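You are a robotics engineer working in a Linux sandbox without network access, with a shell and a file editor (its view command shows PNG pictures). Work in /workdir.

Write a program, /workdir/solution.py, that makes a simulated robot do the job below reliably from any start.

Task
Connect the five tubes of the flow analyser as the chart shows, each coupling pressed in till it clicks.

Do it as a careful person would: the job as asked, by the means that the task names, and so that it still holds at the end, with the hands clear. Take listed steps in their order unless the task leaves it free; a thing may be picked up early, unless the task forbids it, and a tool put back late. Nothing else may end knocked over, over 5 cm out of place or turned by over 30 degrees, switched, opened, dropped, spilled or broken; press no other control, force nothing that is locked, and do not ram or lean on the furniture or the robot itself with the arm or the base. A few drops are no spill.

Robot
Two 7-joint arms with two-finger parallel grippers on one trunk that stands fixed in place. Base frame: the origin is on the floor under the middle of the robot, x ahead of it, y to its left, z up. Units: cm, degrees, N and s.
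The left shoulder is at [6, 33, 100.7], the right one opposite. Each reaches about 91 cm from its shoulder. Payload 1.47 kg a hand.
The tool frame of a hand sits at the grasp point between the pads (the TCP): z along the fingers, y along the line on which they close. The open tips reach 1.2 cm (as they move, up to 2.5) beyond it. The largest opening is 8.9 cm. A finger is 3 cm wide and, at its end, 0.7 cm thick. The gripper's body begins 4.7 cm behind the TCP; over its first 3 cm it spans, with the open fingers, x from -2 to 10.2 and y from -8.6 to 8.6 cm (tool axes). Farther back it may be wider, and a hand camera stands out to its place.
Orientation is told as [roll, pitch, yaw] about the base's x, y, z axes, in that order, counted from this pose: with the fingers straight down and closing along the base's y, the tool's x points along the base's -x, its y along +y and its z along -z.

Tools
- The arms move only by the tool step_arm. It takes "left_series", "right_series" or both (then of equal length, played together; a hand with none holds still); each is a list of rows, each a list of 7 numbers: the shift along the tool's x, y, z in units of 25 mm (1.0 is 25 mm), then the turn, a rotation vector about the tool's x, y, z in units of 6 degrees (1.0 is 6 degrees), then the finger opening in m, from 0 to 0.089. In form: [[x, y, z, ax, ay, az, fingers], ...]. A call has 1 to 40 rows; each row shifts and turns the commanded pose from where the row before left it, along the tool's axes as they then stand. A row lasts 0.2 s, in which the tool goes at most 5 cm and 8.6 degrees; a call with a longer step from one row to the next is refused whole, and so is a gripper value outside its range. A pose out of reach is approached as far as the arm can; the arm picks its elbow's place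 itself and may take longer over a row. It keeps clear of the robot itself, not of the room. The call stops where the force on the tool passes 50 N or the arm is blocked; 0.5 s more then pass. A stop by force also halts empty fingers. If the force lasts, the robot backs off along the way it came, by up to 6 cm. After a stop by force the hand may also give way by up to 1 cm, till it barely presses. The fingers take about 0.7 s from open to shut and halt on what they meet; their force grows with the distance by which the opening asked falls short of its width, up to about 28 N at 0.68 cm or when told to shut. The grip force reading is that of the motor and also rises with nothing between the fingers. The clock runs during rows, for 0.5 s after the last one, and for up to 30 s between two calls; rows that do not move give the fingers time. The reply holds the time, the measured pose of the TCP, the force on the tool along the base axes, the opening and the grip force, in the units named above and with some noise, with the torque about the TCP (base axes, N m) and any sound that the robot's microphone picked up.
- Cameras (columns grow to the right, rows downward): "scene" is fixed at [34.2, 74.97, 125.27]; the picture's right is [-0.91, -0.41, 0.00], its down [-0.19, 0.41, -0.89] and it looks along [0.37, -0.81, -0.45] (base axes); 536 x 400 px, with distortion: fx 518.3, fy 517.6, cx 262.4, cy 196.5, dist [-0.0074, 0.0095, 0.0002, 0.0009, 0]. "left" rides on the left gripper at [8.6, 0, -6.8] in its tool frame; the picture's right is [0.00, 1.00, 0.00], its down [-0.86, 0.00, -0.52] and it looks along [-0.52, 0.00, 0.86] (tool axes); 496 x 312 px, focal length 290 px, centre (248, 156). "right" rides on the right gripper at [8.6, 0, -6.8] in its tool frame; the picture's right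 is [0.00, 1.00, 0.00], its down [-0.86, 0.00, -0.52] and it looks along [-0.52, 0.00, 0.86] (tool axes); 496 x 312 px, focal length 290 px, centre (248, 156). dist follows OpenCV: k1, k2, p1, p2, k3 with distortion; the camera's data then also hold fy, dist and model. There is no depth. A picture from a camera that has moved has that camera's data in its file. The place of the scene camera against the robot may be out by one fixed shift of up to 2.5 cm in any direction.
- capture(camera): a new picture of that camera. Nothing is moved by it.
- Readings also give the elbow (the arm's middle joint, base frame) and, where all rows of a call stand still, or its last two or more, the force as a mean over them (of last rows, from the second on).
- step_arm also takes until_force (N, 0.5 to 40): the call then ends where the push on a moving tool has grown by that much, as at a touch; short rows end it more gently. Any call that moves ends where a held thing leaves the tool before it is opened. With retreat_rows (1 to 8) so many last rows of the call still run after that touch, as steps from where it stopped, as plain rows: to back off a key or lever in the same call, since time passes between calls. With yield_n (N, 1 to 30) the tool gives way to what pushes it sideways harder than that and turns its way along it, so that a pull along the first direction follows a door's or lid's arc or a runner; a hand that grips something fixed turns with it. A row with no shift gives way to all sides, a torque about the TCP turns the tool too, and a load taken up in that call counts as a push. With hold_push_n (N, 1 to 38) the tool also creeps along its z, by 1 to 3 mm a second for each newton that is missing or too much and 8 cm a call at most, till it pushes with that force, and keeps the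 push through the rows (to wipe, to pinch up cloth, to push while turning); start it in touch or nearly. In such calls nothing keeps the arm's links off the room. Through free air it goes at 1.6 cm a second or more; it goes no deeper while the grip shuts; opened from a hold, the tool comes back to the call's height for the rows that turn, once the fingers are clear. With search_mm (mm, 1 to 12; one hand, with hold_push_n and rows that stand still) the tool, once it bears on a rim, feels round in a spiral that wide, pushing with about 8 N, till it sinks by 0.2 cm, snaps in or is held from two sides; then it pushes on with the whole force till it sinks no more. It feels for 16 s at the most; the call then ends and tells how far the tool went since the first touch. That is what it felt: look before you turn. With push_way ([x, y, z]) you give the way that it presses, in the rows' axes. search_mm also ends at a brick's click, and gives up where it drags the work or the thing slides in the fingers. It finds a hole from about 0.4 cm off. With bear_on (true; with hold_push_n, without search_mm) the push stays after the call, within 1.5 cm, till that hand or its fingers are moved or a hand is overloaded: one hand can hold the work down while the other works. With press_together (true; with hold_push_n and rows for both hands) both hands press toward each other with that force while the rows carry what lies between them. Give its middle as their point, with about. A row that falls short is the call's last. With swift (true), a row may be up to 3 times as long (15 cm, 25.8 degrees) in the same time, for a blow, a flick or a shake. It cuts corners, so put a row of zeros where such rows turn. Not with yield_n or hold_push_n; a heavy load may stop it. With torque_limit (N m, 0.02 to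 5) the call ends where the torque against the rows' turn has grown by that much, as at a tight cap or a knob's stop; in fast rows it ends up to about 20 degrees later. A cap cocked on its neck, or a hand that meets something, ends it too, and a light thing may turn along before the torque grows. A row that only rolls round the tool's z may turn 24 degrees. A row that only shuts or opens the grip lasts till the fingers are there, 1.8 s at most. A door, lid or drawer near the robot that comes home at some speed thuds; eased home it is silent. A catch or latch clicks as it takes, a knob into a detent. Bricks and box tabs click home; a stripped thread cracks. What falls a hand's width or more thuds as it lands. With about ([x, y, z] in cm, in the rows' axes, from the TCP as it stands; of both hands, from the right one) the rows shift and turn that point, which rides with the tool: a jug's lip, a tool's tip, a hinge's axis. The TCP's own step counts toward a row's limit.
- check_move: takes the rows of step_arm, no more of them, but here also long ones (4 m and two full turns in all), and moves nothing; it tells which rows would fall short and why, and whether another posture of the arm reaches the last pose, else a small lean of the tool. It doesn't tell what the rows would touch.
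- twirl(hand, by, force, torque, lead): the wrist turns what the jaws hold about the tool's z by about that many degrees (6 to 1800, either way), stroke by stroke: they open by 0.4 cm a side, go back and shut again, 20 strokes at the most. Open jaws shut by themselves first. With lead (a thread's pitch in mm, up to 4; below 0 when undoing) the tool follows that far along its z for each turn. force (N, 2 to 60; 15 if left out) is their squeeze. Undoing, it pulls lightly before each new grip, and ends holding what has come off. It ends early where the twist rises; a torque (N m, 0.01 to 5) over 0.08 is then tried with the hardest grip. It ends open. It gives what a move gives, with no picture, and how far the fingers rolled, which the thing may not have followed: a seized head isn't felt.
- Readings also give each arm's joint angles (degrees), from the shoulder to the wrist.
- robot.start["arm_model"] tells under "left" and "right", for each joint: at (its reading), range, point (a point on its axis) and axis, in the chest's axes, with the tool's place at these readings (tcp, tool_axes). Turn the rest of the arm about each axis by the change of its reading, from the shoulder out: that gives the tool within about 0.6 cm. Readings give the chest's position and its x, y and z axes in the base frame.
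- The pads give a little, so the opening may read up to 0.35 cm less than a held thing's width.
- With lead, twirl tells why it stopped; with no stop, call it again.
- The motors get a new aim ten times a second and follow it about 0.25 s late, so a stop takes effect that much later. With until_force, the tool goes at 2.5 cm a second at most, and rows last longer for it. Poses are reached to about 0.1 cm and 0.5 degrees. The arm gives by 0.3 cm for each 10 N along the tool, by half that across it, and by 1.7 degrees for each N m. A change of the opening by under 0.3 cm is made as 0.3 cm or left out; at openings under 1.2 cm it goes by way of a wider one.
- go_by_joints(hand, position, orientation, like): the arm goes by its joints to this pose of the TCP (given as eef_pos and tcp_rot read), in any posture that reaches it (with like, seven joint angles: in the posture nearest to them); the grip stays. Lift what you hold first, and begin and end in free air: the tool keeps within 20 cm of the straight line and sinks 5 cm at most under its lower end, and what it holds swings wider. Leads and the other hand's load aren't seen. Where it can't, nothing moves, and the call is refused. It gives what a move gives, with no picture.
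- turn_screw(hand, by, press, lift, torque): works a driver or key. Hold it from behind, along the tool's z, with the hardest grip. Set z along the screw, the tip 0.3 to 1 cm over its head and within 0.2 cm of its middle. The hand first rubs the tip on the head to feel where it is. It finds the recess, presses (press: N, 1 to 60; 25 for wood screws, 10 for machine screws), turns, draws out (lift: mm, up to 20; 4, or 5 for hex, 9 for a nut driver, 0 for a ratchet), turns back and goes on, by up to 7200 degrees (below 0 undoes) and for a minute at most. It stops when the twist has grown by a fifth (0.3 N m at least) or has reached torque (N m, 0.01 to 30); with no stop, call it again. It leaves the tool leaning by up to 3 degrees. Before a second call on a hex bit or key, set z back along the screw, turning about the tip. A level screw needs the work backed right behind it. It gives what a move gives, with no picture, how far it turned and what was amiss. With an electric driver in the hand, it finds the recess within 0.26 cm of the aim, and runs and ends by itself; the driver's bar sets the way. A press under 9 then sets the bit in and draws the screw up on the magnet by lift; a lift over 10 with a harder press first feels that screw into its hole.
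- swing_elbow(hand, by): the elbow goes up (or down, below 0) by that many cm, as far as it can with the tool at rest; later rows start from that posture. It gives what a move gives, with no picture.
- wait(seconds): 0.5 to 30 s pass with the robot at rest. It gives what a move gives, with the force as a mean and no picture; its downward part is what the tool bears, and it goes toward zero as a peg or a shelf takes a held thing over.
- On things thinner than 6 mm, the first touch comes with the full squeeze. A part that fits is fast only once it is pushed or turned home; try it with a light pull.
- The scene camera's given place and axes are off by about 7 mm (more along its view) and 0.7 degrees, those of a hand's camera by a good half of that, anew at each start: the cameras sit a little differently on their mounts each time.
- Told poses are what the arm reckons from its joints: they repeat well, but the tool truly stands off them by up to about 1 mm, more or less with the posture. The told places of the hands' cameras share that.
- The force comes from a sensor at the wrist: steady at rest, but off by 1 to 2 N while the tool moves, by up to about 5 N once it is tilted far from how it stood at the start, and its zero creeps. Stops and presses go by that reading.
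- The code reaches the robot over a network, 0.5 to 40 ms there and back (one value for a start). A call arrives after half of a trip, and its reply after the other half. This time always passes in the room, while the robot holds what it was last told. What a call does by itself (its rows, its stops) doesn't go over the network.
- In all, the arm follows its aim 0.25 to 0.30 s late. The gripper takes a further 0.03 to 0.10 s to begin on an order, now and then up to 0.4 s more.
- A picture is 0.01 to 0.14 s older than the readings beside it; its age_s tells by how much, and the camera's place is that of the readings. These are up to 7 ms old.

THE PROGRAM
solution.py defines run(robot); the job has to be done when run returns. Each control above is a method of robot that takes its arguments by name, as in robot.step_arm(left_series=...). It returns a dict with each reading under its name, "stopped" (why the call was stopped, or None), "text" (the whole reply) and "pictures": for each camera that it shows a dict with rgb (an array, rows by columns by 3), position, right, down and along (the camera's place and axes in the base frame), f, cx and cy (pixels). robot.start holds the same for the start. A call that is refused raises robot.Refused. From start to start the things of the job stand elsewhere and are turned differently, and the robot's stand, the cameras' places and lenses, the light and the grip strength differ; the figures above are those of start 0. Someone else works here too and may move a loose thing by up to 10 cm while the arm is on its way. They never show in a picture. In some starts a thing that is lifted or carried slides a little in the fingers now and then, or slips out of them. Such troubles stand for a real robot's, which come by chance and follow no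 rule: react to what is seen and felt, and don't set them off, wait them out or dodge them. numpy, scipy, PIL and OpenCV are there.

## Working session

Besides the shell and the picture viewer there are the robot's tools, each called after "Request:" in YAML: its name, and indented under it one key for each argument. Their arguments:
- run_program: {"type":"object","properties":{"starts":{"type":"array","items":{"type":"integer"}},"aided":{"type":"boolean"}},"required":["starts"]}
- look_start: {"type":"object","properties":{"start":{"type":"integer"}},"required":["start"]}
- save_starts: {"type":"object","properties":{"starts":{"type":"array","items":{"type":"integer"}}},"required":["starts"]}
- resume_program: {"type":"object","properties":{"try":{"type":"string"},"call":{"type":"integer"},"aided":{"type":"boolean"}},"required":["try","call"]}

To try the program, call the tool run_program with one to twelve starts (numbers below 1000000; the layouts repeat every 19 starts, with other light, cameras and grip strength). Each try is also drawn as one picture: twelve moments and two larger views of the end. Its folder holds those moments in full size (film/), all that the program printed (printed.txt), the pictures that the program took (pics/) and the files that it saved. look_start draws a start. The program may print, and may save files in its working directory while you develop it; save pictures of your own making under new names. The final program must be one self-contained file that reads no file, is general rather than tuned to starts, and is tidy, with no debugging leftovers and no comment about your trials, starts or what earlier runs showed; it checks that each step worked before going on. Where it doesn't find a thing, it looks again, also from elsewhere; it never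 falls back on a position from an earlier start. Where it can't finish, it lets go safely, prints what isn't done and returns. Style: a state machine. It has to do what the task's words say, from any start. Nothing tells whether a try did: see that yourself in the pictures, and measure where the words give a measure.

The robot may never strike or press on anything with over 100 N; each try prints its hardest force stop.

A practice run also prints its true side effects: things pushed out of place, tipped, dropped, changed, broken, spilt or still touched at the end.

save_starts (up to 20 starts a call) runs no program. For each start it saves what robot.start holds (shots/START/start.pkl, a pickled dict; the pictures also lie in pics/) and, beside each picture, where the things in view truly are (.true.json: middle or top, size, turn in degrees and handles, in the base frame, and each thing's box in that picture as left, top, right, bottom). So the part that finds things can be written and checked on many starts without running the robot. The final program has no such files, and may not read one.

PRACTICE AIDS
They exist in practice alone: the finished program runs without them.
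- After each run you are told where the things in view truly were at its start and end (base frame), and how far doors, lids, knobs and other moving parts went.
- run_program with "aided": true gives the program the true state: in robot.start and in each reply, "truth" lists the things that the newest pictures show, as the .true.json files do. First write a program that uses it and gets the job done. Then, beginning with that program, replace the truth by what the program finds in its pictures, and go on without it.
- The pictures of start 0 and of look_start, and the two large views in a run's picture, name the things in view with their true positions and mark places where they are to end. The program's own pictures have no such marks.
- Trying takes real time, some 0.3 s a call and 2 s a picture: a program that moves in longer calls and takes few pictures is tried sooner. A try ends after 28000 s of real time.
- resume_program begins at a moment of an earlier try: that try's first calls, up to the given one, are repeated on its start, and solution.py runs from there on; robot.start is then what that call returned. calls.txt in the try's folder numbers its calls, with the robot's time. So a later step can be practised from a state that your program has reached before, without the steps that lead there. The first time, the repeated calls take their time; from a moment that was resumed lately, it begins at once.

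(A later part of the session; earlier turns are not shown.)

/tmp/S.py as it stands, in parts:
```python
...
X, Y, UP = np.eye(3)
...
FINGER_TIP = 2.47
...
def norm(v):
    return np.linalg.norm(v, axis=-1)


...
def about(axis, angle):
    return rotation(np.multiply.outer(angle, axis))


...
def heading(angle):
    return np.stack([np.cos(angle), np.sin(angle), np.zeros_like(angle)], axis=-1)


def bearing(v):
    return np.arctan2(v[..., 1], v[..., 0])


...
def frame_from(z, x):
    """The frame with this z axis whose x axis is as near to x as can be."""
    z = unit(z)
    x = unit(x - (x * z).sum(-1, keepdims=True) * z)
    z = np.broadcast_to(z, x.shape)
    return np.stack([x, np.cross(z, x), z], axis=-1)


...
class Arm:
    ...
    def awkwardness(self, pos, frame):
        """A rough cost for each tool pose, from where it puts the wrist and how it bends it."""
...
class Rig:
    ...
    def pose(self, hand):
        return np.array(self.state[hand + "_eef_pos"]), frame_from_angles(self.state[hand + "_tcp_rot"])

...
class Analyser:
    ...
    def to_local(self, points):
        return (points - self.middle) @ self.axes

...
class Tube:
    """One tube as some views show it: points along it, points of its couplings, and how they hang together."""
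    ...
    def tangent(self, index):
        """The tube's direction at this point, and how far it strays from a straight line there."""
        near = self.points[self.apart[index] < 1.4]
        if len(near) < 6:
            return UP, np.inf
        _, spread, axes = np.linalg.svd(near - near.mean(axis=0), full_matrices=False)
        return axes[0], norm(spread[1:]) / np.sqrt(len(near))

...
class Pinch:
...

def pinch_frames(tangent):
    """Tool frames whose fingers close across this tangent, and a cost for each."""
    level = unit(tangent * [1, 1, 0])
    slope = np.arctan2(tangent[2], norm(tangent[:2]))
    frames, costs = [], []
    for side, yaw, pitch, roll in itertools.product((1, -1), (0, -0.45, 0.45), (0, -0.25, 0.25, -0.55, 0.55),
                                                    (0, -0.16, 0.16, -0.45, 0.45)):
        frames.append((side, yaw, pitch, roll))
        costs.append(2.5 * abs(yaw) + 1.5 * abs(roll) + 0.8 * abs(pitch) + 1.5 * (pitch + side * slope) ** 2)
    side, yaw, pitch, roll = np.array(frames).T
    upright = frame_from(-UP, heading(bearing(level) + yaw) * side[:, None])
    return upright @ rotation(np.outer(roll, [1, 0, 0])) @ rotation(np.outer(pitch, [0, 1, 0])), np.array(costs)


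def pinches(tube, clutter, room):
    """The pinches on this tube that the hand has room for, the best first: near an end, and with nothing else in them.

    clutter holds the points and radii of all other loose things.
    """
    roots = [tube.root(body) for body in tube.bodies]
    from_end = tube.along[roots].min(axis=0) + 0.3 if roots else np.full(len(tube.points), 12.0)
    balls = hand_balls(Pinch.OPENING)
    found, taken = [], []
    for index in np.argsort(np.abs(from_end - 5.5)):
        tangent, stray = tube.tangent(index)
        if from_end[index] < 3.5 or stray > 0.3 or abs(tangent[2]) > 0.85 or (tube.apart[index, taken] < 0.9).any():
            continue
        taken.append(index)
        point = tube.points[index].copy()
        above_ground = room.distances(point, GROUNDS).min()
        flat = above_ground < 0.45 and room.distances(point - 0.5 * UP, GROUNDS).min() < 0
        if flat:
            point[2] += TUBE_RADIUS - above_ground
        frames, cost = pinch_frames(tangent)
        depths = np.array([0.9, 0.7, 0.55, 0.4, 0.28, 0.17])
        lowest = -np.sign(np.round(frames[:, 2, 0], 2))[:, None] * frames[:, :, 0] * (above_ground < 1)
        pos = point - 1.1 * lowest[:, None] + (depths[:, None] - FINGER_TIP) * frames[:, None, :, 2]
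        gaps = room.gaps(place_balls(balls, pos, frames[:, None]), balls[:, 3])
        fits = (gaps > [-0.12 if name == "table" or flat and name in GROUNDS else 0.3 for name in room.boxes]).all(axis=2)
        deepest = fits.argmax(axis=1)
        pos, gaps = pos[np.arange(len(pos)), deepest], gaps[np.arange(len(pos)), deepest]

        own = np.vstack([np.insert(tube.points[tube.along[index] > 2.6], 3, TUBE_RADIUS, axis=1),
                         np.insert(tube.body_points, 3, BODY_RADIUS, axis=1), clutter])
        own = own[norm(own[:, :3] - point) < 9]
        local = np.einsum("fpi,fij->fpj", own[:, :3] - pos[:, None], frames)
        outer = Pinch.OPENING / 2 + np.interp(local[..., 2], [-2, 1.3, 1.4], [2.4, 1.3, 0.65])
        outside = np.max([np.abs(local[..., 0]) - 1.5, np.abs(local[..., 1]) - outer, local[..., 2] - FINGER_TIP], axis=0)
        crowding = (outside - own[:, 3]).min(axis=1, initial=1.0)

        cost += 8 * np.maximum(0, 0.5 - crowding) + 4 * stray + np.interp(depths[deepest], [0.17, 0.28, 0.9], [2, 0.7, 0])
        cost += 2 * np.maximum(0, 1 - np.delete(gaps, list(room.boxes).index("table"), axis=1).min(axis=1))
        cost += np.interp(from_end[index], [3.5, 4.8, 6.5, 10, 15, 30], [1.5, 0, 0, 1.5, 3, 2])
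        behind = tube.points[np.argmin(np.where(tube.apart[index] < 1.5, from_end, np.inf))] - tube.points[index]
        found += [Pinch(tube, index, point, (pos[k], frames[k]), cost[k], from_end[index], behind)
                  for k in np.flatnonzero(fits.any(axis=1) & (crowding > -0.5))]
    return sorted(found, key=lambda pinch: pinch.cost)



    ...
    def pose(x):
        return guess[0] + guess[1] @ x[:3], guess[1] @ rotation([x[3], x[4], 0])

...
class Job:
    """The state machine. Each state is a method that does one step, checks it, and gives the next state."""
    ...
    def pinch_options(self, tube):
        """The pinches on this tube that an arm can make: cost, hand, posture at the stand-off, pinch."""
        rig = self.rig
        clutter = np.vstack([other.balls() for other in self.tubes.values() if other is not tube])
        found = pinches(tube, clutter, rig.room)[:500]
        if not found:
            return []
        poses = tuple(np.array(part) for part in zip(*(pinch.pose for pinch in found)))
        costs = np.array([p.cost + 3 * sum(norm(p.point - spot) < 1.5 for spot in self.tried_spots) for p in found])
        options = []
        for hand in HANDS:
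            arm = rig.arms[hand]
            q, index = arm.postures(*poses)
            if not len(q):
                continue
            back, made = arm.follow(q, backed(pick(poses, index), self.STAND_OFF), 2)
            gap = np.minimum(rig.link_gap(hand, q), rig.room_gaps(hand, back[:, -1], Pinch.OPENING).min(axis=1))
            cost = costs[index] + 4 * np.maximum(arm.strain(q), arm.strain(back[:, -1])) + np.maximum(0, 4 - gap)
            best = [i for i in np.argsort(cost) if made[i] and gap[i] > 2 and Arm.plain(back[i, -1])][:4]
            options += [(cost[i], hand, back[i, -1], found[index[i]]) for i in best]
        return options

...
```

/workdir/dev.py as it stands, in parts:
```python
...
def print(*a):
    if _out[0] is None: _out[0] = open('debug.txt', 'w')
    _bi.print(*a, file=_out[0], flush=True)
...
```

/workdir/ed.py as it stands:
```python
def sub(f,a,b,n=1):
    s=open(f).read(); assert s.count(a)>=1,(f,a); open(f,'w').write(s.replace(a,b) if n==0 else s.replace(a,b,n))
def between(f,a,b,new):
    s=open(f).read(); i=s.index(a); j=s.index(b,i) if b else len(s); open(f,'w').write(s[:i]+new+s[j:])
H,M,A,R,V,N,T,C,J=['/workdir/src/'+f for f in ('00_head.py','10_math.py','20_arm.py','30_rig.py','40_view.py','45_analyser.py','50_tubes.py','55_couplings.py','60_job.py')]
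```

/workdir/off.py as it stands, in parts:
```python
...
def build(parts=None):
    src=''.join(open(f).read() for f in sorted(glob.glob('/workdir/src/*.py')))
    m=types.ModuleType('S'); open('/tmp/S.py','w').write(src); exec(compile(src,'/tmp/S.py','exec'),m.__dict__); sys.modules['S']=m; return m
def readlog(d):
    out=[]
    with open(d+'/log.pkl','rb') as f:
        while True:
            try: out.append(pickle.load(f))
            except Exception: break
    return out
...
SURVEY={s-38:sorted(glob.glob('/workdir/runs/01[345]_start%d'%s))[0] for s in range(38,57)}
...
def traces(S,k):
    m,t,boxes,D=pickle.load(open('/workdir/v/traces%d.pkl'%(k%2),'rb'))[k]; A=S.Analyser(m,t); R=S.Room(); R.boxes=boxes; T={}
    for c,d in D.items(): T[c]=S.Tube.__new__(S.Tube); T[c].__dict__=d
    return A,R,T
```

View /workdir/v/a.png

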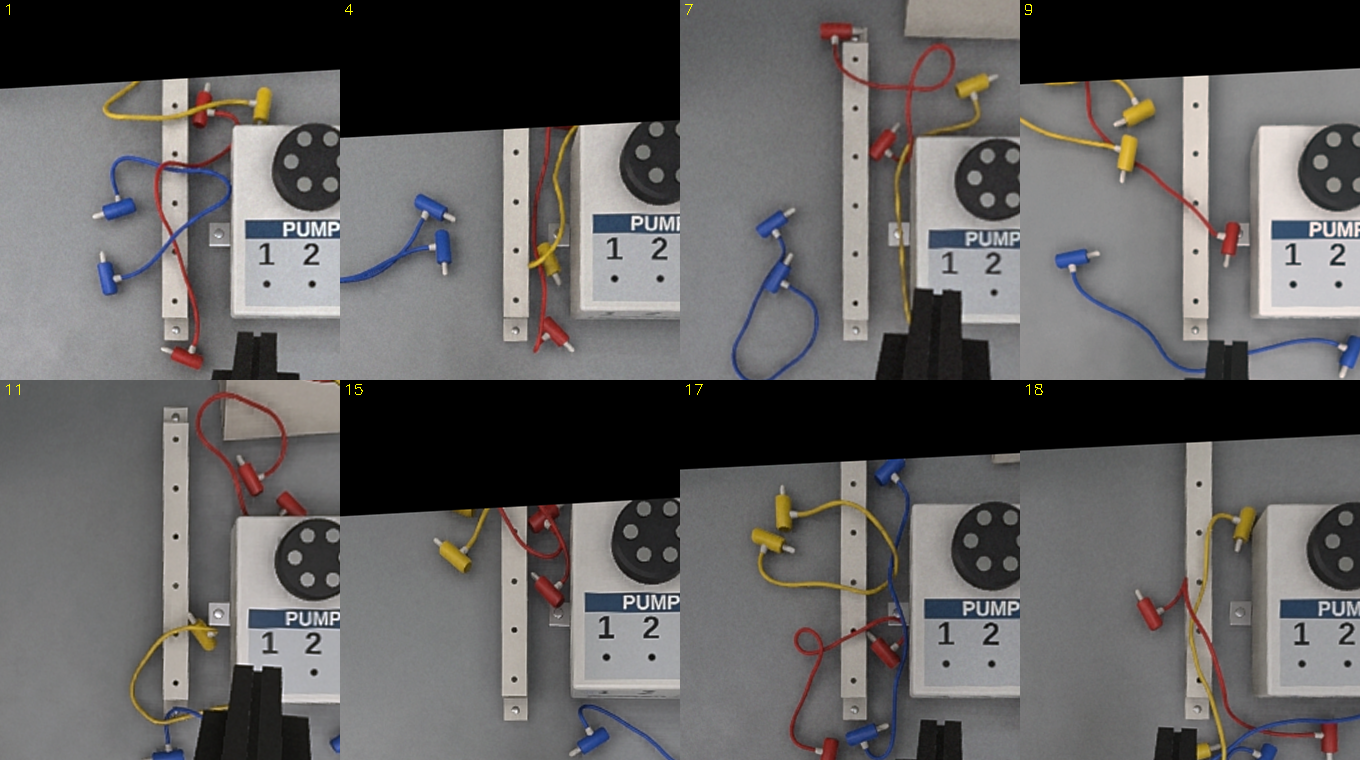

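```bash
cd /workdir && python3 - <<'EOF'
from ed import *
between(T,'def pinch_frames','def pinches','''def pinch_frames(tangent):
    """Tool frames whose fingers close across this tangent, and a cost for each."""
    side, yaw, pitch, roll = np.array([
        turns for turns in itertools.product((1, -1), (0, -0.4, 0.4, -0.8, 0.8), (0, -0.25, 0.25, -0.55, 0.55, -0.85, 0.85),
                                             (0, -0.16, 0.16, -0.45, 0.45)) if abs(turns[1]) < 0.5 or abs(turns[2]) > 0.5]).T
    slope = np.arctan2(tangent[2], norm(tangent[:2]))
    costs = 6 * yaw ** 2 + 1.5 * np.abs(roll) + 0.8 * np.abs(pitch) + 1.5 * (pitch + side * slope) ** 2
    upright = frame_from(-UP, heading(bearing(tangent) + yaw) * side[:, None])
    return upright @ about(X, roll) @ about(Y, pitch), costs


''')
sub(T,'def pinches(tube, clutter, room):','def pinches(tube, clutter, room, arms):')
sub(T,'from_end[index] < 3.5 or','from_end[index] < 1.7 or')
sub(T,'''        frames, cost = pinch_frames(tangent)
''','''        frames, cost = pinch_frames(tangent)
        awkward = np.min([arm.awkwardness(point - FINGER_TIP * frames[:, :, 2], frames) for arm in arms], axis=0)
        frames, cost, awkward = frames[awkward < 12], cost[awkward < 12], awkward[awkward < 12]
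''')
sub(T,'[3.5, 4.8, 6.5, 10, 15, 30], [1.5, 0, 0, 1.5, 3, 2])','[2, 4, 5, 7, 10, 15, 30], [4, 2.5, 0, 0, 1.5, 3, 2]) + 0.2 * awkward')
sub(J,'pinches(tube, clutter, rig.room)[:500]','pinches(tube, clutter, rig.room, rig.arms.values())[:500]')
EOF
cat > t_pinch.py <<'EOF'
from off import *
import time
S=build(); part=int(sys.argv[1]); alone='alone' in sys.argv
class R0: pass
for k in range(part,19,2):
    A,R,T=traces(S,k); r=R0(); r.start=readlog(SURVEY[k])[0][2]; j=S.Job(r); j.rig.room.boxes.update(R.boxes); j.analyser=A; o=[]; t=time.time()
    for c,tb in T.items():
        e=S.Tube.__new__(S.Tube); e.points=e.body_points=np.zeros((0,3))
        j.tubes={c:tb,'x':e} if alone else T
        op=j.pinch_options(tb)
        if not op: o.append(c[0]+' NONE'); continue
        cost,h,q,p=min(op,key=lambda x:x[0])
        o.append('%s%s c%.0f e%.0f t%d%s'%(c[0],h[0],cost,p.from_end,np.degrees(np.arccos(-p.pose[1][2,2])),' @%s d%.2f'%(A.to_local(p.point).round().astype(int).tolist(),S.FINGER_TIP-p.in_tool[2]) if cost>5 else ''))
    print(k,' | '.join(o),round(time.time()-t,1))
EOF
export OMP_NUM_THREADS=1; (python3 t_pinch.py 0 alone > /tmp/f0.txt 2>&1 &  python3 t_pinch.py 1 alone > /tmp/f1.txt 2>&1; wait); sort -n /tmp/f0.txt /tmp/f1.txt
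```

```text
0 rl c1 e7 t0 | or c5 e5 t25 | yl c3 e8 t31 | gr c1 e5 t0 | bl c3 e12 t9 7.7
1 rl c4 e8 t16 | or c3 e5 t9 | yl c4 e12 t25 | gr c5 einf t14 | bl c1 e6 t29 5.3
2 rl c3 e7 t14 | or c2 e6 t31 | y NONE | gr c4 e8 t32 | bl c5 e11 t29 4.8
3 rl c5 e10 t14 | or c4 e6 t39 | y NONE | gr c3 e8 t16 | bl c3 e5 t16 4.6
4 rl c4 e6 t14 | or c1 e7 t31 | yl c8 e4 t29 @[4, 23, -1] d0.17 | gr c0 e5 t0 | bl c1 e5 t9 5.4
5 rl c3 e11 t32 | or c2 e5 t9 | yl c1 e7 t25 | gr c2 einf t0 | bl c1 e5 t0 6.8
6 rl c1 e5 t9 | or c1 e7 t14 | yl c5 e9 t49 @[10, 44, -4] d0.40 | gr c5 e2 t0 | bl c1 e7 t9 6.1
7 rl c5 e8 t48 @[21, 20, 0] d0.90 | or c3 e7 t0 | yr c11 e2 t39 @[-5, 21, -4] d0.17 | gr c2 e6 t9 | bl c1 e5 t0 5.4
8 rl c6 e6 t48 @[20, 42, -5] d0.17 | or c8 e7 t49 @[22, -19, -5] d0.28 | yl c3 e12 t31 | gr c1 e7 t9 | bl c2 e6 t29 4.1
9 rl c3 e9 t29 | or c1 e5 t0 | yl c3 e8 t29 | gr c14 e12 t31 @[11, -23, -5] d0.17 | bl c1 e5 t0 7.0
10 rl c1 e6 t0 | ol c3 e7 t14 | y NONE | gr c0 e7 t9 | bl c1 e9 t0 6.7
11 rl c4 e6 t39 | or c3 e7 t29 | yl c2 e8 t0 | gr c2 e6 t16 | bl c1 e8 t0 6.1
12 rl c7 e6 t32 @[21, 18, -3] d0.90 | or c0 e5 t0 | yl c3 e8 t25 | gr c5 e9 t14 @[7, -26, -3] d0.28 | bl c1 e5 t0 4.7
13 rl c6 e5 t29 @[16, 22, -4] d0.28 | or c3 e5 t32 | yl c1 e5 t0 | gr c2 e5 t29 | bl c0 e7 t0 6.1
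14 rl c4 e11 t39 | or c1 e6 t0 | yl c2 e8 t25 | gr c1 e6 t25 | bl c3 e6 t0 5.7
15 rl c6 e9 t39 @[16, 29, -2] d0.90 | or c5 e5 t31 @[0, -15, 0] d0.17 | yl c4 e8 t29 | gr c1 e5 t9 | bl c1 e7 t0 6.0
16 rl c3 e24 t14 | or c0 e6 t0 | yl c1 e7 t0 | gr c1 e5 t14 | bl c3 e5 t9 6.6
17 rl c1 e6 t0 | ol c3 e7 t14 | yl c1 e6 t25 | gr c3 e3 t0 | bl c2 e5 t0 6.9
18 rl c1 e7 t14 | or c1 e5 t25 | yl c3 e8 t0 | gr c1 e5 t9 | br c2 e6 t29 6.2
```

```bash
cd /workdir; wc -l src/*; cat src/00_head.py src/10_math.py
```

```text
    62 src/00_head.py
   100 src/10_math.py
   181 src/20_arm.py
   226 src/30_rig.py
   126 src/40_view.py
   167 src/45_analyser.py
   206 src/50_tubes.py
   264 src/55_couplings.py
   666 src/60_job.py
  1998 total
"""Connects the five tubes of the flow analyser as its chart shows.

One hand pinches a tube and lifts it, so that its couplings hang free. The other hand takes
each coupling by its top end, sets it over its port and presses it in till it clicks.
Lengths are in cm and angles in radians, unless a name says otherwise.
"""
import itertools

import cv2
import numpy as np
from scipy import ndimage, sparse
from scipy.optimize import least_squares
from scipy.sparse.csgraph import connected_components, dijkstra, minimum_spanning_tree
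from scipy.spatial import cKDTree
from scipy.spatial.transform import Rotation

HANDS = ("left", "right")
OTHER = {"left": "right", "right": "left"}
SIDE = {"left": 1.0, "right": -1.0}
COLOURS = ("red", "orange", "yellow", "green", "blue")
X, Y, UP = np.eye(3)

# The analyser, measured from the middle of its row of ports (back, left, up).
PORT_PITCH = 4.0
PORTS = np.array([[0.0, (4.5 - k) * PORT_PITCH, 0.0] for k in range(10)])
TABLE_LEVEL, TABLE_EDGE = -5.0, -13.5
FIXTURES = {
    "table": ((TABLE_EDGE - 2, -50, -80), (70, 50, TABLE_LEVEL)),
    "wall": ((-100, -200, -80), (100, -51, 150)),
    "cabinet": ((0, 52, -80), (100, 200, 150)),
    "case": ((-2.75, -20.8, -6), (14.0, 20.8, 0)),
    "pump": ((6.5, 10.5, -1), (13.5, 17.5, 1.8)),
    "coil": ((8.8, -6.5, -1), (11.5, 6.5, 2.3)),
    "heater and cell": ((7.0, -19.9, -1), (13.0, -8.4, 2.6)),
    "left rail": ((-3.0, 25.2, -6), (24.3, 27.7, -2.9)),
    "right rail": ((-1.0, -27.7, -6), (16.8, -25.2, -2.9)),
    "feet": ((4.5, -23.3, -6), (6.9, 23.3, -4.5)),
    "left rail's feet": ((-5.0, 25.2, -6), (26.3, 27.7, -4.5)),
    "right rail's feet": ((-3.0, -27.7, -6), (19.0, -25.2, -4.5)),
}
GROUNDS = ["table", "case", "left rail", "right rail"]

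# The chart, measured from the middle of its row of dots (into the board, left, up its slope).
CHART_PITCH, CHART_LEAN = 3.78, np.radians(30)
CHART_BOARD = (0, -21.2, -14.6), (12, 21.2, 16)

# A coupling, measured from the middle of its body, and its tube.
BODY_HALF, BODY_RADIUS, TIP_OFFSET = 1.5, 0.75, 2.75
SPIGOT_OFFSET, SPIGOT_REACH = 0.15, 1.35
TUBE_LENGTH, TUBE_RADIUS = 30.0, 0.19
SEATED_DEPTH = 1.15

# The hand, in its tool frame.
FINGER_TIP = 2.47
CAMERA_AT = np.array([8.6, 0.0, -6.8])
CAMERA_AXES = np.array([[0.0, -0.856, -0.517], [1.0, 0.0, 0.0], [0.0, -0.517, 0.856]])
FINGERS_DOWN = np.diag([-1.0, 1.0, -1.0])


class Setback(Exception):
    """A step didn't work out, and the job has to take stock."""


# ---------------------------------------------------------------- geometry

def norm(v):
    return np.linalg.norm(v, axis=-1)


def unit(v):
    v = np.asarray(v, float)
    return v / (norm(v)[..., None] + 1e-12)


def rotation(vector):
    return Rotation.from_rotvec(np.array(vector, float)).as_matrix()


def about(axis, angle):
    return rotation(np.multiply.outer(angle, axis))


def tipping(a, b):
    """The least rotation that takes the direction a to the direction b."""
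    normal = np.cross(a, b)
    return rotation(unit(normal) * np.arctan2(norm(normal), (a * b).sum(-1))[..., None])


def apply(frame, v):
    return np.einsum("...ij,...j->...i", frame, v)


def turn_between(a, b):
    """The rotation vector, in base axes, that takes the frame a to the frame b."""
    return Rotation.from_matrix(b @ np.swapaxes(a, -1, -2)).as_rotvec()


def heading(angle):
    return np.stack([np.cos(angle), np.sin(angle), np.zeros_like(angle)], axis=-1)


def bearing(v):
    return np.arctan2(v[..., 1], v[..., 0])


def wrap(angle):
    return (angle + np.pi) % (2 * np.pi) - np.pi


def frame_from(z, x):
    """The frame with this z axis whose x axis is as near to x as can be."""
    z = unit(z)
    x = unit(x - (x * z).sum(-1, keepdims=True) * z)
    z = np.broadcast_to(z, x.shape)
    return np.stack([x, np.cross(z, x), z], axis=-1)


def frame_from_angles(degrees):
    return Rotation.from_euler("xyz", degrees, degrees=True).as_matrix() @ FINGERS_DOWN


def angles_from_frame(frame):
    m = frame @ FINGERS_DOWN
    roll = np.arctan2(m[2, 1], m[2, 2])
    m = m @ rotation([-roll, 0, 0])
    return np.degrees([roll, np.arctan2(-m[2, 0], m[2, 2]), np.arctan2(-m[0, 1], m[1, 1])])


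def camera_pose(eye, target, top):
    """The tool pose whose camera looks from eye at target, with top upward in the picture."""
    axes = frame_from(np.asarray(target) - eye, -np.asarray(top, float))
    camera = np.stack([-axes[..., 1], axes[..., 0], axes[..., 2]], axis=-1)
    frame = camera @ unit(CAMERA_AXES).T
    return eye - frame @ CAMERA_AT, frame


def pick(poses, index):
    return poses[0][index], poses[1][index]


def backed(pose, distance):
    """The pose this far back along its z."""
    return pose[0] - distance * pose[1][..., 2], pose[1]


def tipped_down(pose, most):
    """The pose, turned about its origin till its z is at most this far from straight down."""
    fingers = pose[1][..., 2]
    excess = np.maximum(0, np.arccos(np.clip(-fingers[..., 2], -1, 1)) - most)
    return pose[0], rotation(unit(np.cross(UP, fingers)) * excess[..., None]) @ pose[1]


def between(start, goal, share, roll=0.0):
    """The pose at this share of the straight way from start to goal, with this roll about its z on the way."""
    turn = turn_between(start[1], goal[1] @ about(UP, -roll))
    return start[0] + share * (goal[0] - start[0]), rotation(share * turn) @ start[1] @ about(UP, share * roll)


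def segment_distance(points, a, b):
    share = np.clip((points - a) @ (b - a) / ((b - a) @ (b - a) + 1e-9), 0, 1)
    return norm(points - a - share[..., None] * (b - a))
```

```bash
cd /workdir; cat src/20_arm.py src/30_rig.py
```

```text
# ---------------------------------------------------------------- the arms and the room

def hand_balls(opening):
    """Balls (x, y, z, radius in the tool frame) that fill a hand with this opening."""
    pad, knuckle = opening / 2, 3.9 + 0.45 * opening
    balls = [(9.2, 0, -8.3, 1.9), (6.4, 0, -10.3, 1.3), (-4.0, 0, -10.2, 2.4),
             (0, 0, -16, 4.0), (0, 0, -20, 4.0), (0, 0, -25.5, 4.4)]
    for s in (-1, 1):
        balls += [(0, s * 2.8, -7.3, 2.7), (0, s * 1.8, -12, 3.8), (0, s * knuckle, -4.5, 1.4),
                  (0, s * (pad + knuckle + 0.7) / 2, -2.9, 1.4)]
        for x in (-1, 1):
            balls += [(1.2 * x, s * (pad + 0.33), FINGER_TIP - 0.33, 0.33),
                      (0.9 * x, s * (pad + 0.65), 0.7, 0.65), (0.9 * x, s * (pad + 0.7), -0.9, 0.7)]
    return np.array(balls, float)


def string_of_balls(a, b, radius):
    return np.insert(np.linspace(a, b, 2 + int(norm(b - a) / 2)), 3, radius, axis=1)


def place_balls(balls, pos, frame):
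    return pos[..., None, :] + balls[:, :3] @ np.swapaxes(frame, -1, -2)


class Arm:
    """Kinematics and bulk of one arm, for many postures at a time."""

    LINK_RADII = np.array([6.0, 5.5, 5.5, 5.2, 5.2, 5.0, 5.0, 5.0, 5.0, 4.5, 4.5, 4.8])

    def __init__(self, model, chest, chest_axes):
        base = np.array(chest_axes, float).T
        self.at = np.radians(model["at"])
        self.low, self.high = np.radians(model["range"]).T
        self.point = np.array(model["point"]) @ base.T + chest
        self.axis = unit(np.array(model["axis"]) @ base.T)
        self.skew = np.array([np.cross(np.eye(3), a) for a in self.axis])
        self.tcp = base @ model["tcp"] + chest
        self.frame = Rotation.from_matrix(base @ np.array(model["tool_axes"]).T).as_matrix()
        self.shoulder = self.point[0]
        self.mirror = np.sign(self.axis[0, 2])
        self.roll_sense = np.sign(self.axis[6] @ self.frame[:, 2])

    def forward(self, q):
        """Tool positions, tool frames, and a point and the direction of each joint's axis."""
        n = len(q)
        turn, shift = np.tile(np.eye(3), (n, 1, 1)), np.zeros((n, 3))
        points, axes = np.empty((n, 7, 3)), np.empty((n, 7, 3))
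        sin, cos = np.sin(q - self.at)[..., None, None], np.cos(q - self.at)[..., None, None]
        for i, skew in enumerate(self.skew):
            points[:, i], axes[:, i] = turn @ self.point[i] + shift, turn @ self.axis[i]
            turn = turn @ (np.eye(3) + sin[:, i] * skew + (1 - cos[:, i]) * (skew @ skew))
            shift = points[:, i] - turn @ self.point[i]
        return turn @ self.tcp + shift, turn @ self.frame, points, axes

    def inverse(self, pos, frame, q, steps, swivel=None):
        """Postures near q that reach the poses, and which of them do. The third joint is drawn to swivel."""
        for k in range(steps + 1):
            at, turned, points, axes = self.forward(q)
            error = np.hstack([pos - at, 20 * turn_between(turned, frame)])
            size = norm(error)
            if k == steps:
                return q, size < 0.2
            columns = np.concatenate([np.cross(axes, at[:, None] - points), 20 * axes], axis=2)
            jacobian = columns.transpose(0, 2, 1)
            drift = np.zeros_like(q)
            if swivel is not None and k < steps - 5:
                drift[:, 2] = 0.3 * (swivel - q[:, 2])
            wanted = error[..., None] - jacobian @ drift[..., None]
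            damped = jacobian @ columns + (0.1 + size)[:, None, None] * np.eye(6)
            change = drift + (columns @ np.linalg.solve(damped, wanted))[..., 0]
            change *= np.minimum(1, 0.4 / (np.abs(change).max(axis=1, keepdims=True) + 1e-9))
            q = np.clip(q + change, self.low, self.high)

    def postures(self, pos, frame, swivels=(-55, -25, 0, 30)):
        """Elbow-up postures that reach the poses, and for each the index of its pose."""
        index = np.repeat(np.arange(len(pos)), len(swivels))
        swivel = np.tile(np.radians(swivels), len(pos))
        pos, frame = pos[index], frame[index]
        q = np.tile(np.radians([0.0, 20, 0, 100, 0, 60, 0]), (len(pos), 1))
        q[:, 0] = bearing(pos - 25 * frame[:, :, 2] - self.shoulder) * self.mirror - 0.7 * swivel
        q[:, 2] = swivel
        _, turned, _, axes = self.forward(q)
        x = (tipping(frame[:, :, 2], turned[:, :, 2]) @ frame)[:, :, 0]
        q[:, 6] = np.arctan2((np.cross(turned[:, :, 0], x) * axes[:, 6]).sum(1), (turned[:, :, 0] * x).sum(1))
        q, reached = self.inverse(pos, frame, np.clip(q, self.low, self.high), 32, swivel)
        return q[reached], index[reached]

    def follow(self, q, goal, count, roll=0.0):
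        """The postures that straight moves from the postures q to the goals pass through, and which moves are made."""
        start, way, made = self.forward(q)[:2], [], np.ones(len(q), bool)
        for share in np.arange(1, count + 1) / count:
            after, reached = self.inverse(*between(start, goal, share, roll), q, 4)
            made &= reached & (np.abs(after - q).max(axis=1) < 0.8)
            q = after
            way.append(q)
        return np.stack(way, axis=1), made

    def rolls_to(self, q, frames):
        """The rolls about the tool's z that lead from the postures q to these frames within the last joint's range."""
        now = self.forward(q)[1]
        x = (tipping(now[:, :, 2], frames[..., 2]) @ now)[:, :, 0]
        twist = np.arctan2(-(x * frames[..., 1]).sum(-1), (x * frames[..., 0]).sum(-1))
        return self.roll_sense * (wrap(q[:, 6] + self.roll_sense * twist) - q[:, 6])

    @staticmethod
    def plain(q):
        """Whether each posture is one that a move by the joints is sure to end in: no bent-back wrist, no folded elbow."""
        return (q[..., 5] > np.radians(-15)) & (q[..., 3] < np.radians(146))

    def plainer(self, q):
        """For each posture, the first plain one that the arm comes to as it tips its fingers down."""
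        way, _ = self.follow(q, tipped_down(self.forward(q)[:2], 0.3), 6)
        way = np.concatenate([q[:, None], way], axis=1)
        steady = np.cumsum(np.abs(np.diff(way, axis=1, prepend=way[:, :1])).max(axis=2) > 0.8, axis=1) == 0
        return way[np.arange(len(q)), (self.plain(way) & steady).argmax(axis=1)]

    def awkwardness(self, pos, frame):
        """A rough cost for each tool pose, from where it puts the wrist and how it bends it."""
        fingers = frame[:, :, 2]
        wrist = pos - norm(self.tcp - self.point[5]) * fingers - self.shoulder
        outward = (unit(wrist * [1, 1, 0]) * fingers).sum(-1)
        cost = np.interp(norm(wrist), [28, 38, 57, 65], [12, 0, 0, 12]) + np.interp(fingers[:, 2], [-0.2, 0.3, 1], [0, 2, 8])
        across = -np.sign(self.shoulder[1]) * bearing(wrist)
        return cost + np.interp(outward - fingers[:, 2], [-0.5, 0.6], [10, 0]) + np.interp(across, [0.6, 1.2], [0, 10])

    def strain(self, q):
        """A cost for postures that are near a joint's limit or nearly stretched."""
        room = np.minimum(q - self.low, self.high - q)
        return (np.maximum(0, 1 - room / np.radians([25, 25, 25, 75, 25, 25, 25])) ** 2).sum(-1)

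    def balls(self, q, opening):
        """Centres and radii of balls that fill the arm and its hand."""
        pos, frame, points, axes = self.forward(q)
        shoulder, elbow, wrist = points[:, 0], points[:, 3], points[:, 4]
        out, upper, hinge, fore, flank = (self.mirror * s * axes[:, i] for i, s in zip(range(1, 6), (-1, 1, -1, 1, -1)))
        crook = wrist - 34.25 * fore
        links = [shoulder + 10 * upper - 8 * out, shoulder + 19 * upper, elbow, elbow + 5 * hinge, elbow + 10 * hinge,
                 (elbow + crook) / 2 + 10 * hinge + 5 * fore, crook + 10 * fore + 8 * hinge, crook + 11 * fore,
                 crook + 19 * fore, wrist - 8 * fore + 5 * flank, wrist + 8 * flank, wrist]
        hand = hand_balls(opening)
        centres = np.concatenate([np.stack(links, axis=1), place_balls(hand, pos, frame)], axis=1)
        return centres, np.concatenate([self.LINK_RADII, hand[:, 3]])


class Room:
    """The things that the arms keep clear of, as named boxes."""

    def __init__(self):
        self.boxes = {}

    def put(self, name, low, high, origin=np.zeros(3), axes=np.eye(3)):
        low, high = np.array(low, float), np.array(high, float)
        self.boxes[name] = (origin + axes @ (low + high) / 2, axes, (high - low) / 2)

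    def distances(self, points, names=None):
        """The signed distance of each point from each box, along a new last axis."""
        out = []
        for name in names or self.boxes:
            centre, axes, half = self.boxes[name]
            beyond = np.abs((points - centre) @ axes) - half
            out.append(norm(np.maximum(beyond, 0)) + np.minimum(beyond.max(axis=-1), 0))
        return np.stack(out, axis=-1)

    def hides(self, name, eye, points):
        """Whether this box stands between the eye and each point."""
        centre, axes, half = self.boxes[name]
        start, way = (eye - centre) @ axes, (points - eye) @ axes + 1e-9
        near, far = (-half - start) / way, (half - start) / way
        enters, leaves = np.minimum(near, far).max(axis=-1), np.maximum(near, far).min(axis=-1)
        return (enters < leaves) & (enters < 1) & (leaves > 0)

    def gaps(self, centres, radii, names=None):
        return (self.distances(centres, names) - radii[:, None]).min(axis=-2)


def gap_between(balls, others):
    (a, ra), (b, rb) = balls, others
    squares = (a * a).sum(-1)[..., None] + (b * b).sum(-1)[..., None, :] - 2 * a @ np.swapaxes(b, -1, -2)
    return (np.sqrt(np.maximum(squares, 0)) - ra[:, None] - rb).min(axis=(-1, -2), initial=99)



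# ---------------------------------------------------------------- moving

class Rig:
    """The robot: its readings, and moves that are checked against the room, the other arm and loose things."""

    MARGIN, LEAST_MARGIN = 3.5, 1.5

    def __init__(self, robot):
        self.robot, self.state = robot, robot.start
        chest = np.array(self.state["chest position"])
        self.arms = {h: Arm(self.state["arm_model"][h], chest, self.state["chest axes"]) for h in HANDS}
        self.asked = {h: min(8.9, self.width(h)) for h in HANDS}
        self.cameras = {h: Camera(h) for h in HANDS}
        self.random = np.random.default_rng(0)
        self.room = Room()
        self.room.put("trunk", [-20, -13, -100], [11, 13, 25], chest)
        self.loops = self.loose = np.zeros((0, 4))

    def pose(self, hand):
        return np.array(self.state[hand + "_eef_pos"]), frame_from_angles(self.state[hand + "_tcp_rot"])

    def joints(self, hand, count=1):
        return np.tile(np.radians(self.state[hand + "_joint angles"]), (count, 1))

    def width(self, hand):
        return self.state[hand + "_gripper_width"]

    def heard(self, sound):
        return sound in str(self.state.get("heard"))

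    def balls(self, hand, q=None, opening=None):
        return self.arms[hand].balls(self.joints(hand) if q is None else q, self.asked[hand] if opening is None else opening)

    def room_gaps(self, hand, q, opening=None):
        return self.room.gaps(*self.balls(hand, q, opening))

    def link_gap(self, hand, q):
        """For each posture, the room that the arm has behind its hand."""
        centres, radii = self.balls(hand, q)
        count = len(Arm.LINK_RADII)
        return self.room.gaps(centres[:, :count], radii[:count]).min(axis=1)

    def loops_gap(self, balls):
        return gap_between(balls, (self.loops[:, :3], self.loops[:, 3]))

    def gaps(self, hand, q):
        """For each posture, its distance from each box of the room, from the other arm and, last, from loose things."""
        balls = self.balls(hand, q)
        return np.column_stack([self.room.gaps(*balls), gap_between(balls, self.balls(OTHER[hand])),
                                gap_between(balls, (self.loose[:, :3], self.loose[:, 3])) + 2])

    def look(self, hand):
        picture = self.robot.capture(camera=hand)["pictures"][hand]
        return View(picture, self.cameras[hand], self.pose(hand), self.width(hand))

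    def still_rows(self, hand, count, **options):
        self.state = self.robot.step_arm(**{hand + "_series": [[0] * 6 + [self.asked[hand] / 100]] * count}, **options)

    def fingers(self, hand, opening):
        if opening != self.asked[hand]:
            self.asked[hand] = opening
            self.still_rows(hand, 2)

    def shut(self, hand):
        """Shuts a hand that should be empty; if something is between its fingers, draws back from that first."""
        for _ in range(3):
            self.fingers(hand, 0)
            if self.width(hand) < 0.12:
                break
            self.let_go(hand, 3.5)

    def let_go(self, hand, opening):
        """Opens the hand and draws it clear."""
        self.fingers(hand, opening)
        self.withdraw(hand, 9)
        self.unbend(hand)

    def glide(self, goals, rolls=None, step=3.0, turn=0.12, **options):
        """Moves the hands in straight lines to their goals, in steps of this size. Tells whether they got there."""
        starts, rolls = {h: self.pose(h) for h in goals}, {**dict.fromkeys(HANDS, 0.0), **(rolls or {})}
        spans = [max(norm(goal[0] - starts[h][0]) / step,
                     (norm(turn_between(starts[h][1], goal[1] @ about(UP, -rolls[h]))) + abs(rolls[h])) / turn)
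                 for h, goal in goals.items()]
        count = max(1, int(np.ceil(max(spans))))
        series = {}
        for hand, goal in goals.items():
            pos, frame = map(np.array, zip(*(between(starts[hand], goal, k / count, rolls[hand]) for k in range(count + 1))))
            to_tool = np.swapaxes(frame[:-1], 1, 2)
            shift = apply(to_tool, np.diff(pos, axis=0)) / 2.5
            spin = apply(to_tool, turn_between(frame[:-1], frame[1:])) / np.radians(6)
            series[hand + "_series"] = np.column_stack([shift, spin, np.full(count, self.asked[hand] / 100)])
        for first in range(0, count, 40):
            self.state = self.robot.step_arm(**{k: v[first:first + 40].tolist() for k, v in series.items()}, **options)
            if self.state["stopped"] or "out of reach" in self.state["text"]:
                return False
        return all(self.is_at(h, goal) for h, goal in goals.items())

    def is_at(self, hand, goal):
        pos, frame = self.pose(hand)
        return norm(pos - goal[0]) < 0.7 and norm(turn_between(frame, goal[1])) < 0.06

    def glides(self, hand, goals, roll=0.0, count=8, alone=True):
        """The postures along straight moves from here to these goals, and a cost for each: infinite if it isn't clear."""
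        arm = self.arms[hand]
        way, made = arm.follow(self.joints(hand, len(goals[0])), goals, count, roll)
        cost, heeded = np.full(len(made), np.inf), np.s_[:, :-1 if alone else -2]
        if made.any():
            now = self.gaps(hand, self.joints(hand))[heeded]
            gaps = self.gaps(hand, way[made].reshape(-1, 7))[heeded].reshape(made.sum(), count, -1)
            clear = (gaps > np.minimum(self.LEAST_MARGIN, now - 0.3)).all(axis=(1, 2))
            strain = arm.strain(way[made])
            tight = np.maximum(0, self.MARGIN - gaps[:, count // 2:].min(axis=(1, 2)))
            cost[made] = np.where(clear, 4 * strain[:, -1] + 2 * strain.max(axis=1) + tight, np.inf)
        return way, cost

    def withdraw(self, hand, distance):
        """Draws the hand back along its fingers, as far as it can up to this distance."""
        pos, frame = self.pose(hand)
        shifts = distance * (self.random.normal(0, 0.2, (60, 3)) - frame[:, 2]) * self.random.uniform(0.3, 1, (60, 1))
        shifts[0] = -distance * frame[:, 2]
        _, cost = self.glides(hand, (pos + shifts, frame), count=3)
        if cost.min() < np.inf:
            self.glide({hand: (pos + shifts[np.argmin(cost + norm(shifts - shifts[0]))], frame)}, until_force=6)

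    def unbend(self, hand):
        """Tips the fingers down, if the wrist is bent back."""
        if not Arm.plain(self.joints(hand))[0]:
            pos, frame = self.pose(hand)
            shifts = self.random.normal(0, 3, (100, 3))
            goals = tipped_down((pos + shifts, np.tile(frame, (100, 1, 1))), self.random.uniform(0.3, 1.2, 100))
            way, cost = self.glides(hand, goals, count=5)
            cost += 0.3 * norm(shifts) + 20 * ~Arm.plain(way[:, -1])
            if cost.min() < np.inf:
                self.glide({hand: pick(goals, cost.argmin())})

    def reach(self, hand, pos, frame, cost):
        """Takes the hand through free air to the best of these poses. Tells whether it could."""
        q, index = self.arms[hand].postures(pos, frame)
        gap = self.gaps(hand, q).min(axis=1)
        total = cost[index] + 4 * self.arms[hand].strain(q) + 0.4 * norm(q - self.joints(hand))
        total += 0.3 * np.maximum(0, self.MARGIN + 4 - gap)
        fit = (gap > self.MARGIN) & Arm.plain(q)
        return any(self.travel(hand, q[i]) for i in [i for i in np.argsort(total) if fit[i]][:6])

    def route(self, hand, goal):
        """Postures that lead clear of everything from the present one to the goal, or None."""
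        arm, start = self.arms[hand], self.joints(hand)[0]
        needed = np.minimum(self.MARGIN, self.gaps(hand, np.array([start, goal])).min(axis=0) - 0.15)

        def clear(a, b):
            way = np.linspace(a, b, 3 + int(np.abs(b - a) @ [14, 14, 10, 10, 6, 6, 3]))
            return (self.gaps(hand, way) > needed).all()

        if clear(start, goal):
            return [goal]
        ahead, behind = [], []
        for spread in (0.15, 0.3, 0.5, 0.8):
            vias = start + self.random.uniform(0, 1, (150, 1)) * (goal - start)
            vias = np.clip(vias + self.random.normal(0, spread, vias.shape), arm.low + 0.1, arm.high - 0.1)
            vias = vias[(self.gaps(hand, vias) > needed + 1).all(axis=1) & Arm.plain(vias)]
            for via in sorted(vias, key=lambda v: norm(v - start) + norm(v - goal))[:50]:
                first, second = clear(start, via), clear(via, goal)
                if first and second:
                    return [via, goal]
                ahead += [via] * int(first)
                behind += [via] * int(second)
        pairs = sorted(itertools.product(ahead, behind), key=lambda pair: norm(pair[0] - pair[1]))
        return next(([a, b, goal] for a, b in pairs[:100] if clear(a, b)), None)

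    def travel(self, hand, goal):
        """Takes the arm to this posture by its joints. Tells whether there was a way."""
        way = self.route(hand, goal)
        return way is not None and all(self.swing(hand, q) for q in way)

    def swing(self, hand, goal, depth=0):
        """One straight move of the joints, halved where the tool would sweep too wide or the robot declines."""
        start = self.joints(hand)[0]
        pos, frame, _, _ = self.arms[hand].forward(np.linspace(start, goal, 13))
        sag = min(pos[0, 2], pos[-1, 2]) - pos[:, 2].min()
        if depth == 3 or (segment_distance(pos, pos[0], pos[-1]).max() < 12 and sag < 3):
            try:
                self.state = self.robot.go_by_joints(hand=hand, position=pos[-1].tolist(), like=np.degrees(goal).tolist(),
                                                     orientation=angles_from_frame(frame[-1]).tolist())
            except self.robot.Refused:
                if depth == 3:
                    return False
            else:
                if self.state["stopped"]:
                    raise Setback(f"the {hand} arm was stopped on its way")
                return True
        return all(self.swing(hand, q, depth + 1) for q in ((start + goal) / 2, goal))

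    def look_from(self, hand, eye, target, scatter=4.0):
        """A view of the target from near this eye, or None."""
        count = 120
        shifts = self.random.normal(0, scatter, (count, 3)) * self.random.uniform(0, 1.5, (count, 1))
        swings = self.random.normal(0, 0.4, count)
        poses = camera_pose(eye + shifts, target, heading(swings) + 0.3 * UP)
        return self.look(hand) if self.reach(hand, *poses, norm(shifts) / 2 + np.abs(swings)) else None

    def look_round(self, hand, target, distance, earlier):
        """A view of the target from this distance and from another side than the earlier views, or None."""
        count = 200
        rise = self.random.uniform(0.05, 0.9, count)[:, None]
        sides = bearing(self.arms[hand].shoulder - target) + self.random.uniform(-1.1, 1.1, count)
        ways = np.cos(rise) * heading(sides) + np.sin(rise) * UP
        eyes = target + distance * ways
        cost = np.zeros(count)
        for view in earlier:
            cost += 25 * np.maximum(0, 0.6 - norm(ways - unit(view.eye - target)))
        centres, radii = self.balls(OTHER[hand])
        sight = np.linspace(target + 4 * ways, eyes, 10, axis=1)
        cost += 3 * np.maximum(0, 3 - gap_between((sight, np.zeros(10)), (centres[0], radii)))
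        poses = camera_pose(eyes, target - 0.12 * distance * UP, UP)
        return self.look(hand) if self.reach(hand, *poses, cost) else None

    def park(self, hand):
        """Takes the hand out of the way, high up beside the robot's chest."""
        home = self.arms[hand].shoulder + [36, -4 * SIDE[hand], 10]
        if norm(self.pose(hand)[0] - home) > 8:
            shifts = self.random.normal(0, 3, (60, 3))
            frames = frame_from(self.random.normal(0, 0.2, (60, 3)) + [0.7, 0, -0.7], UP)
            if not self.reach(hand, home + shifts, frames, norm(shifts) / 2):
                raise Setback(f"the {hand} hand can't get out of the way")
```

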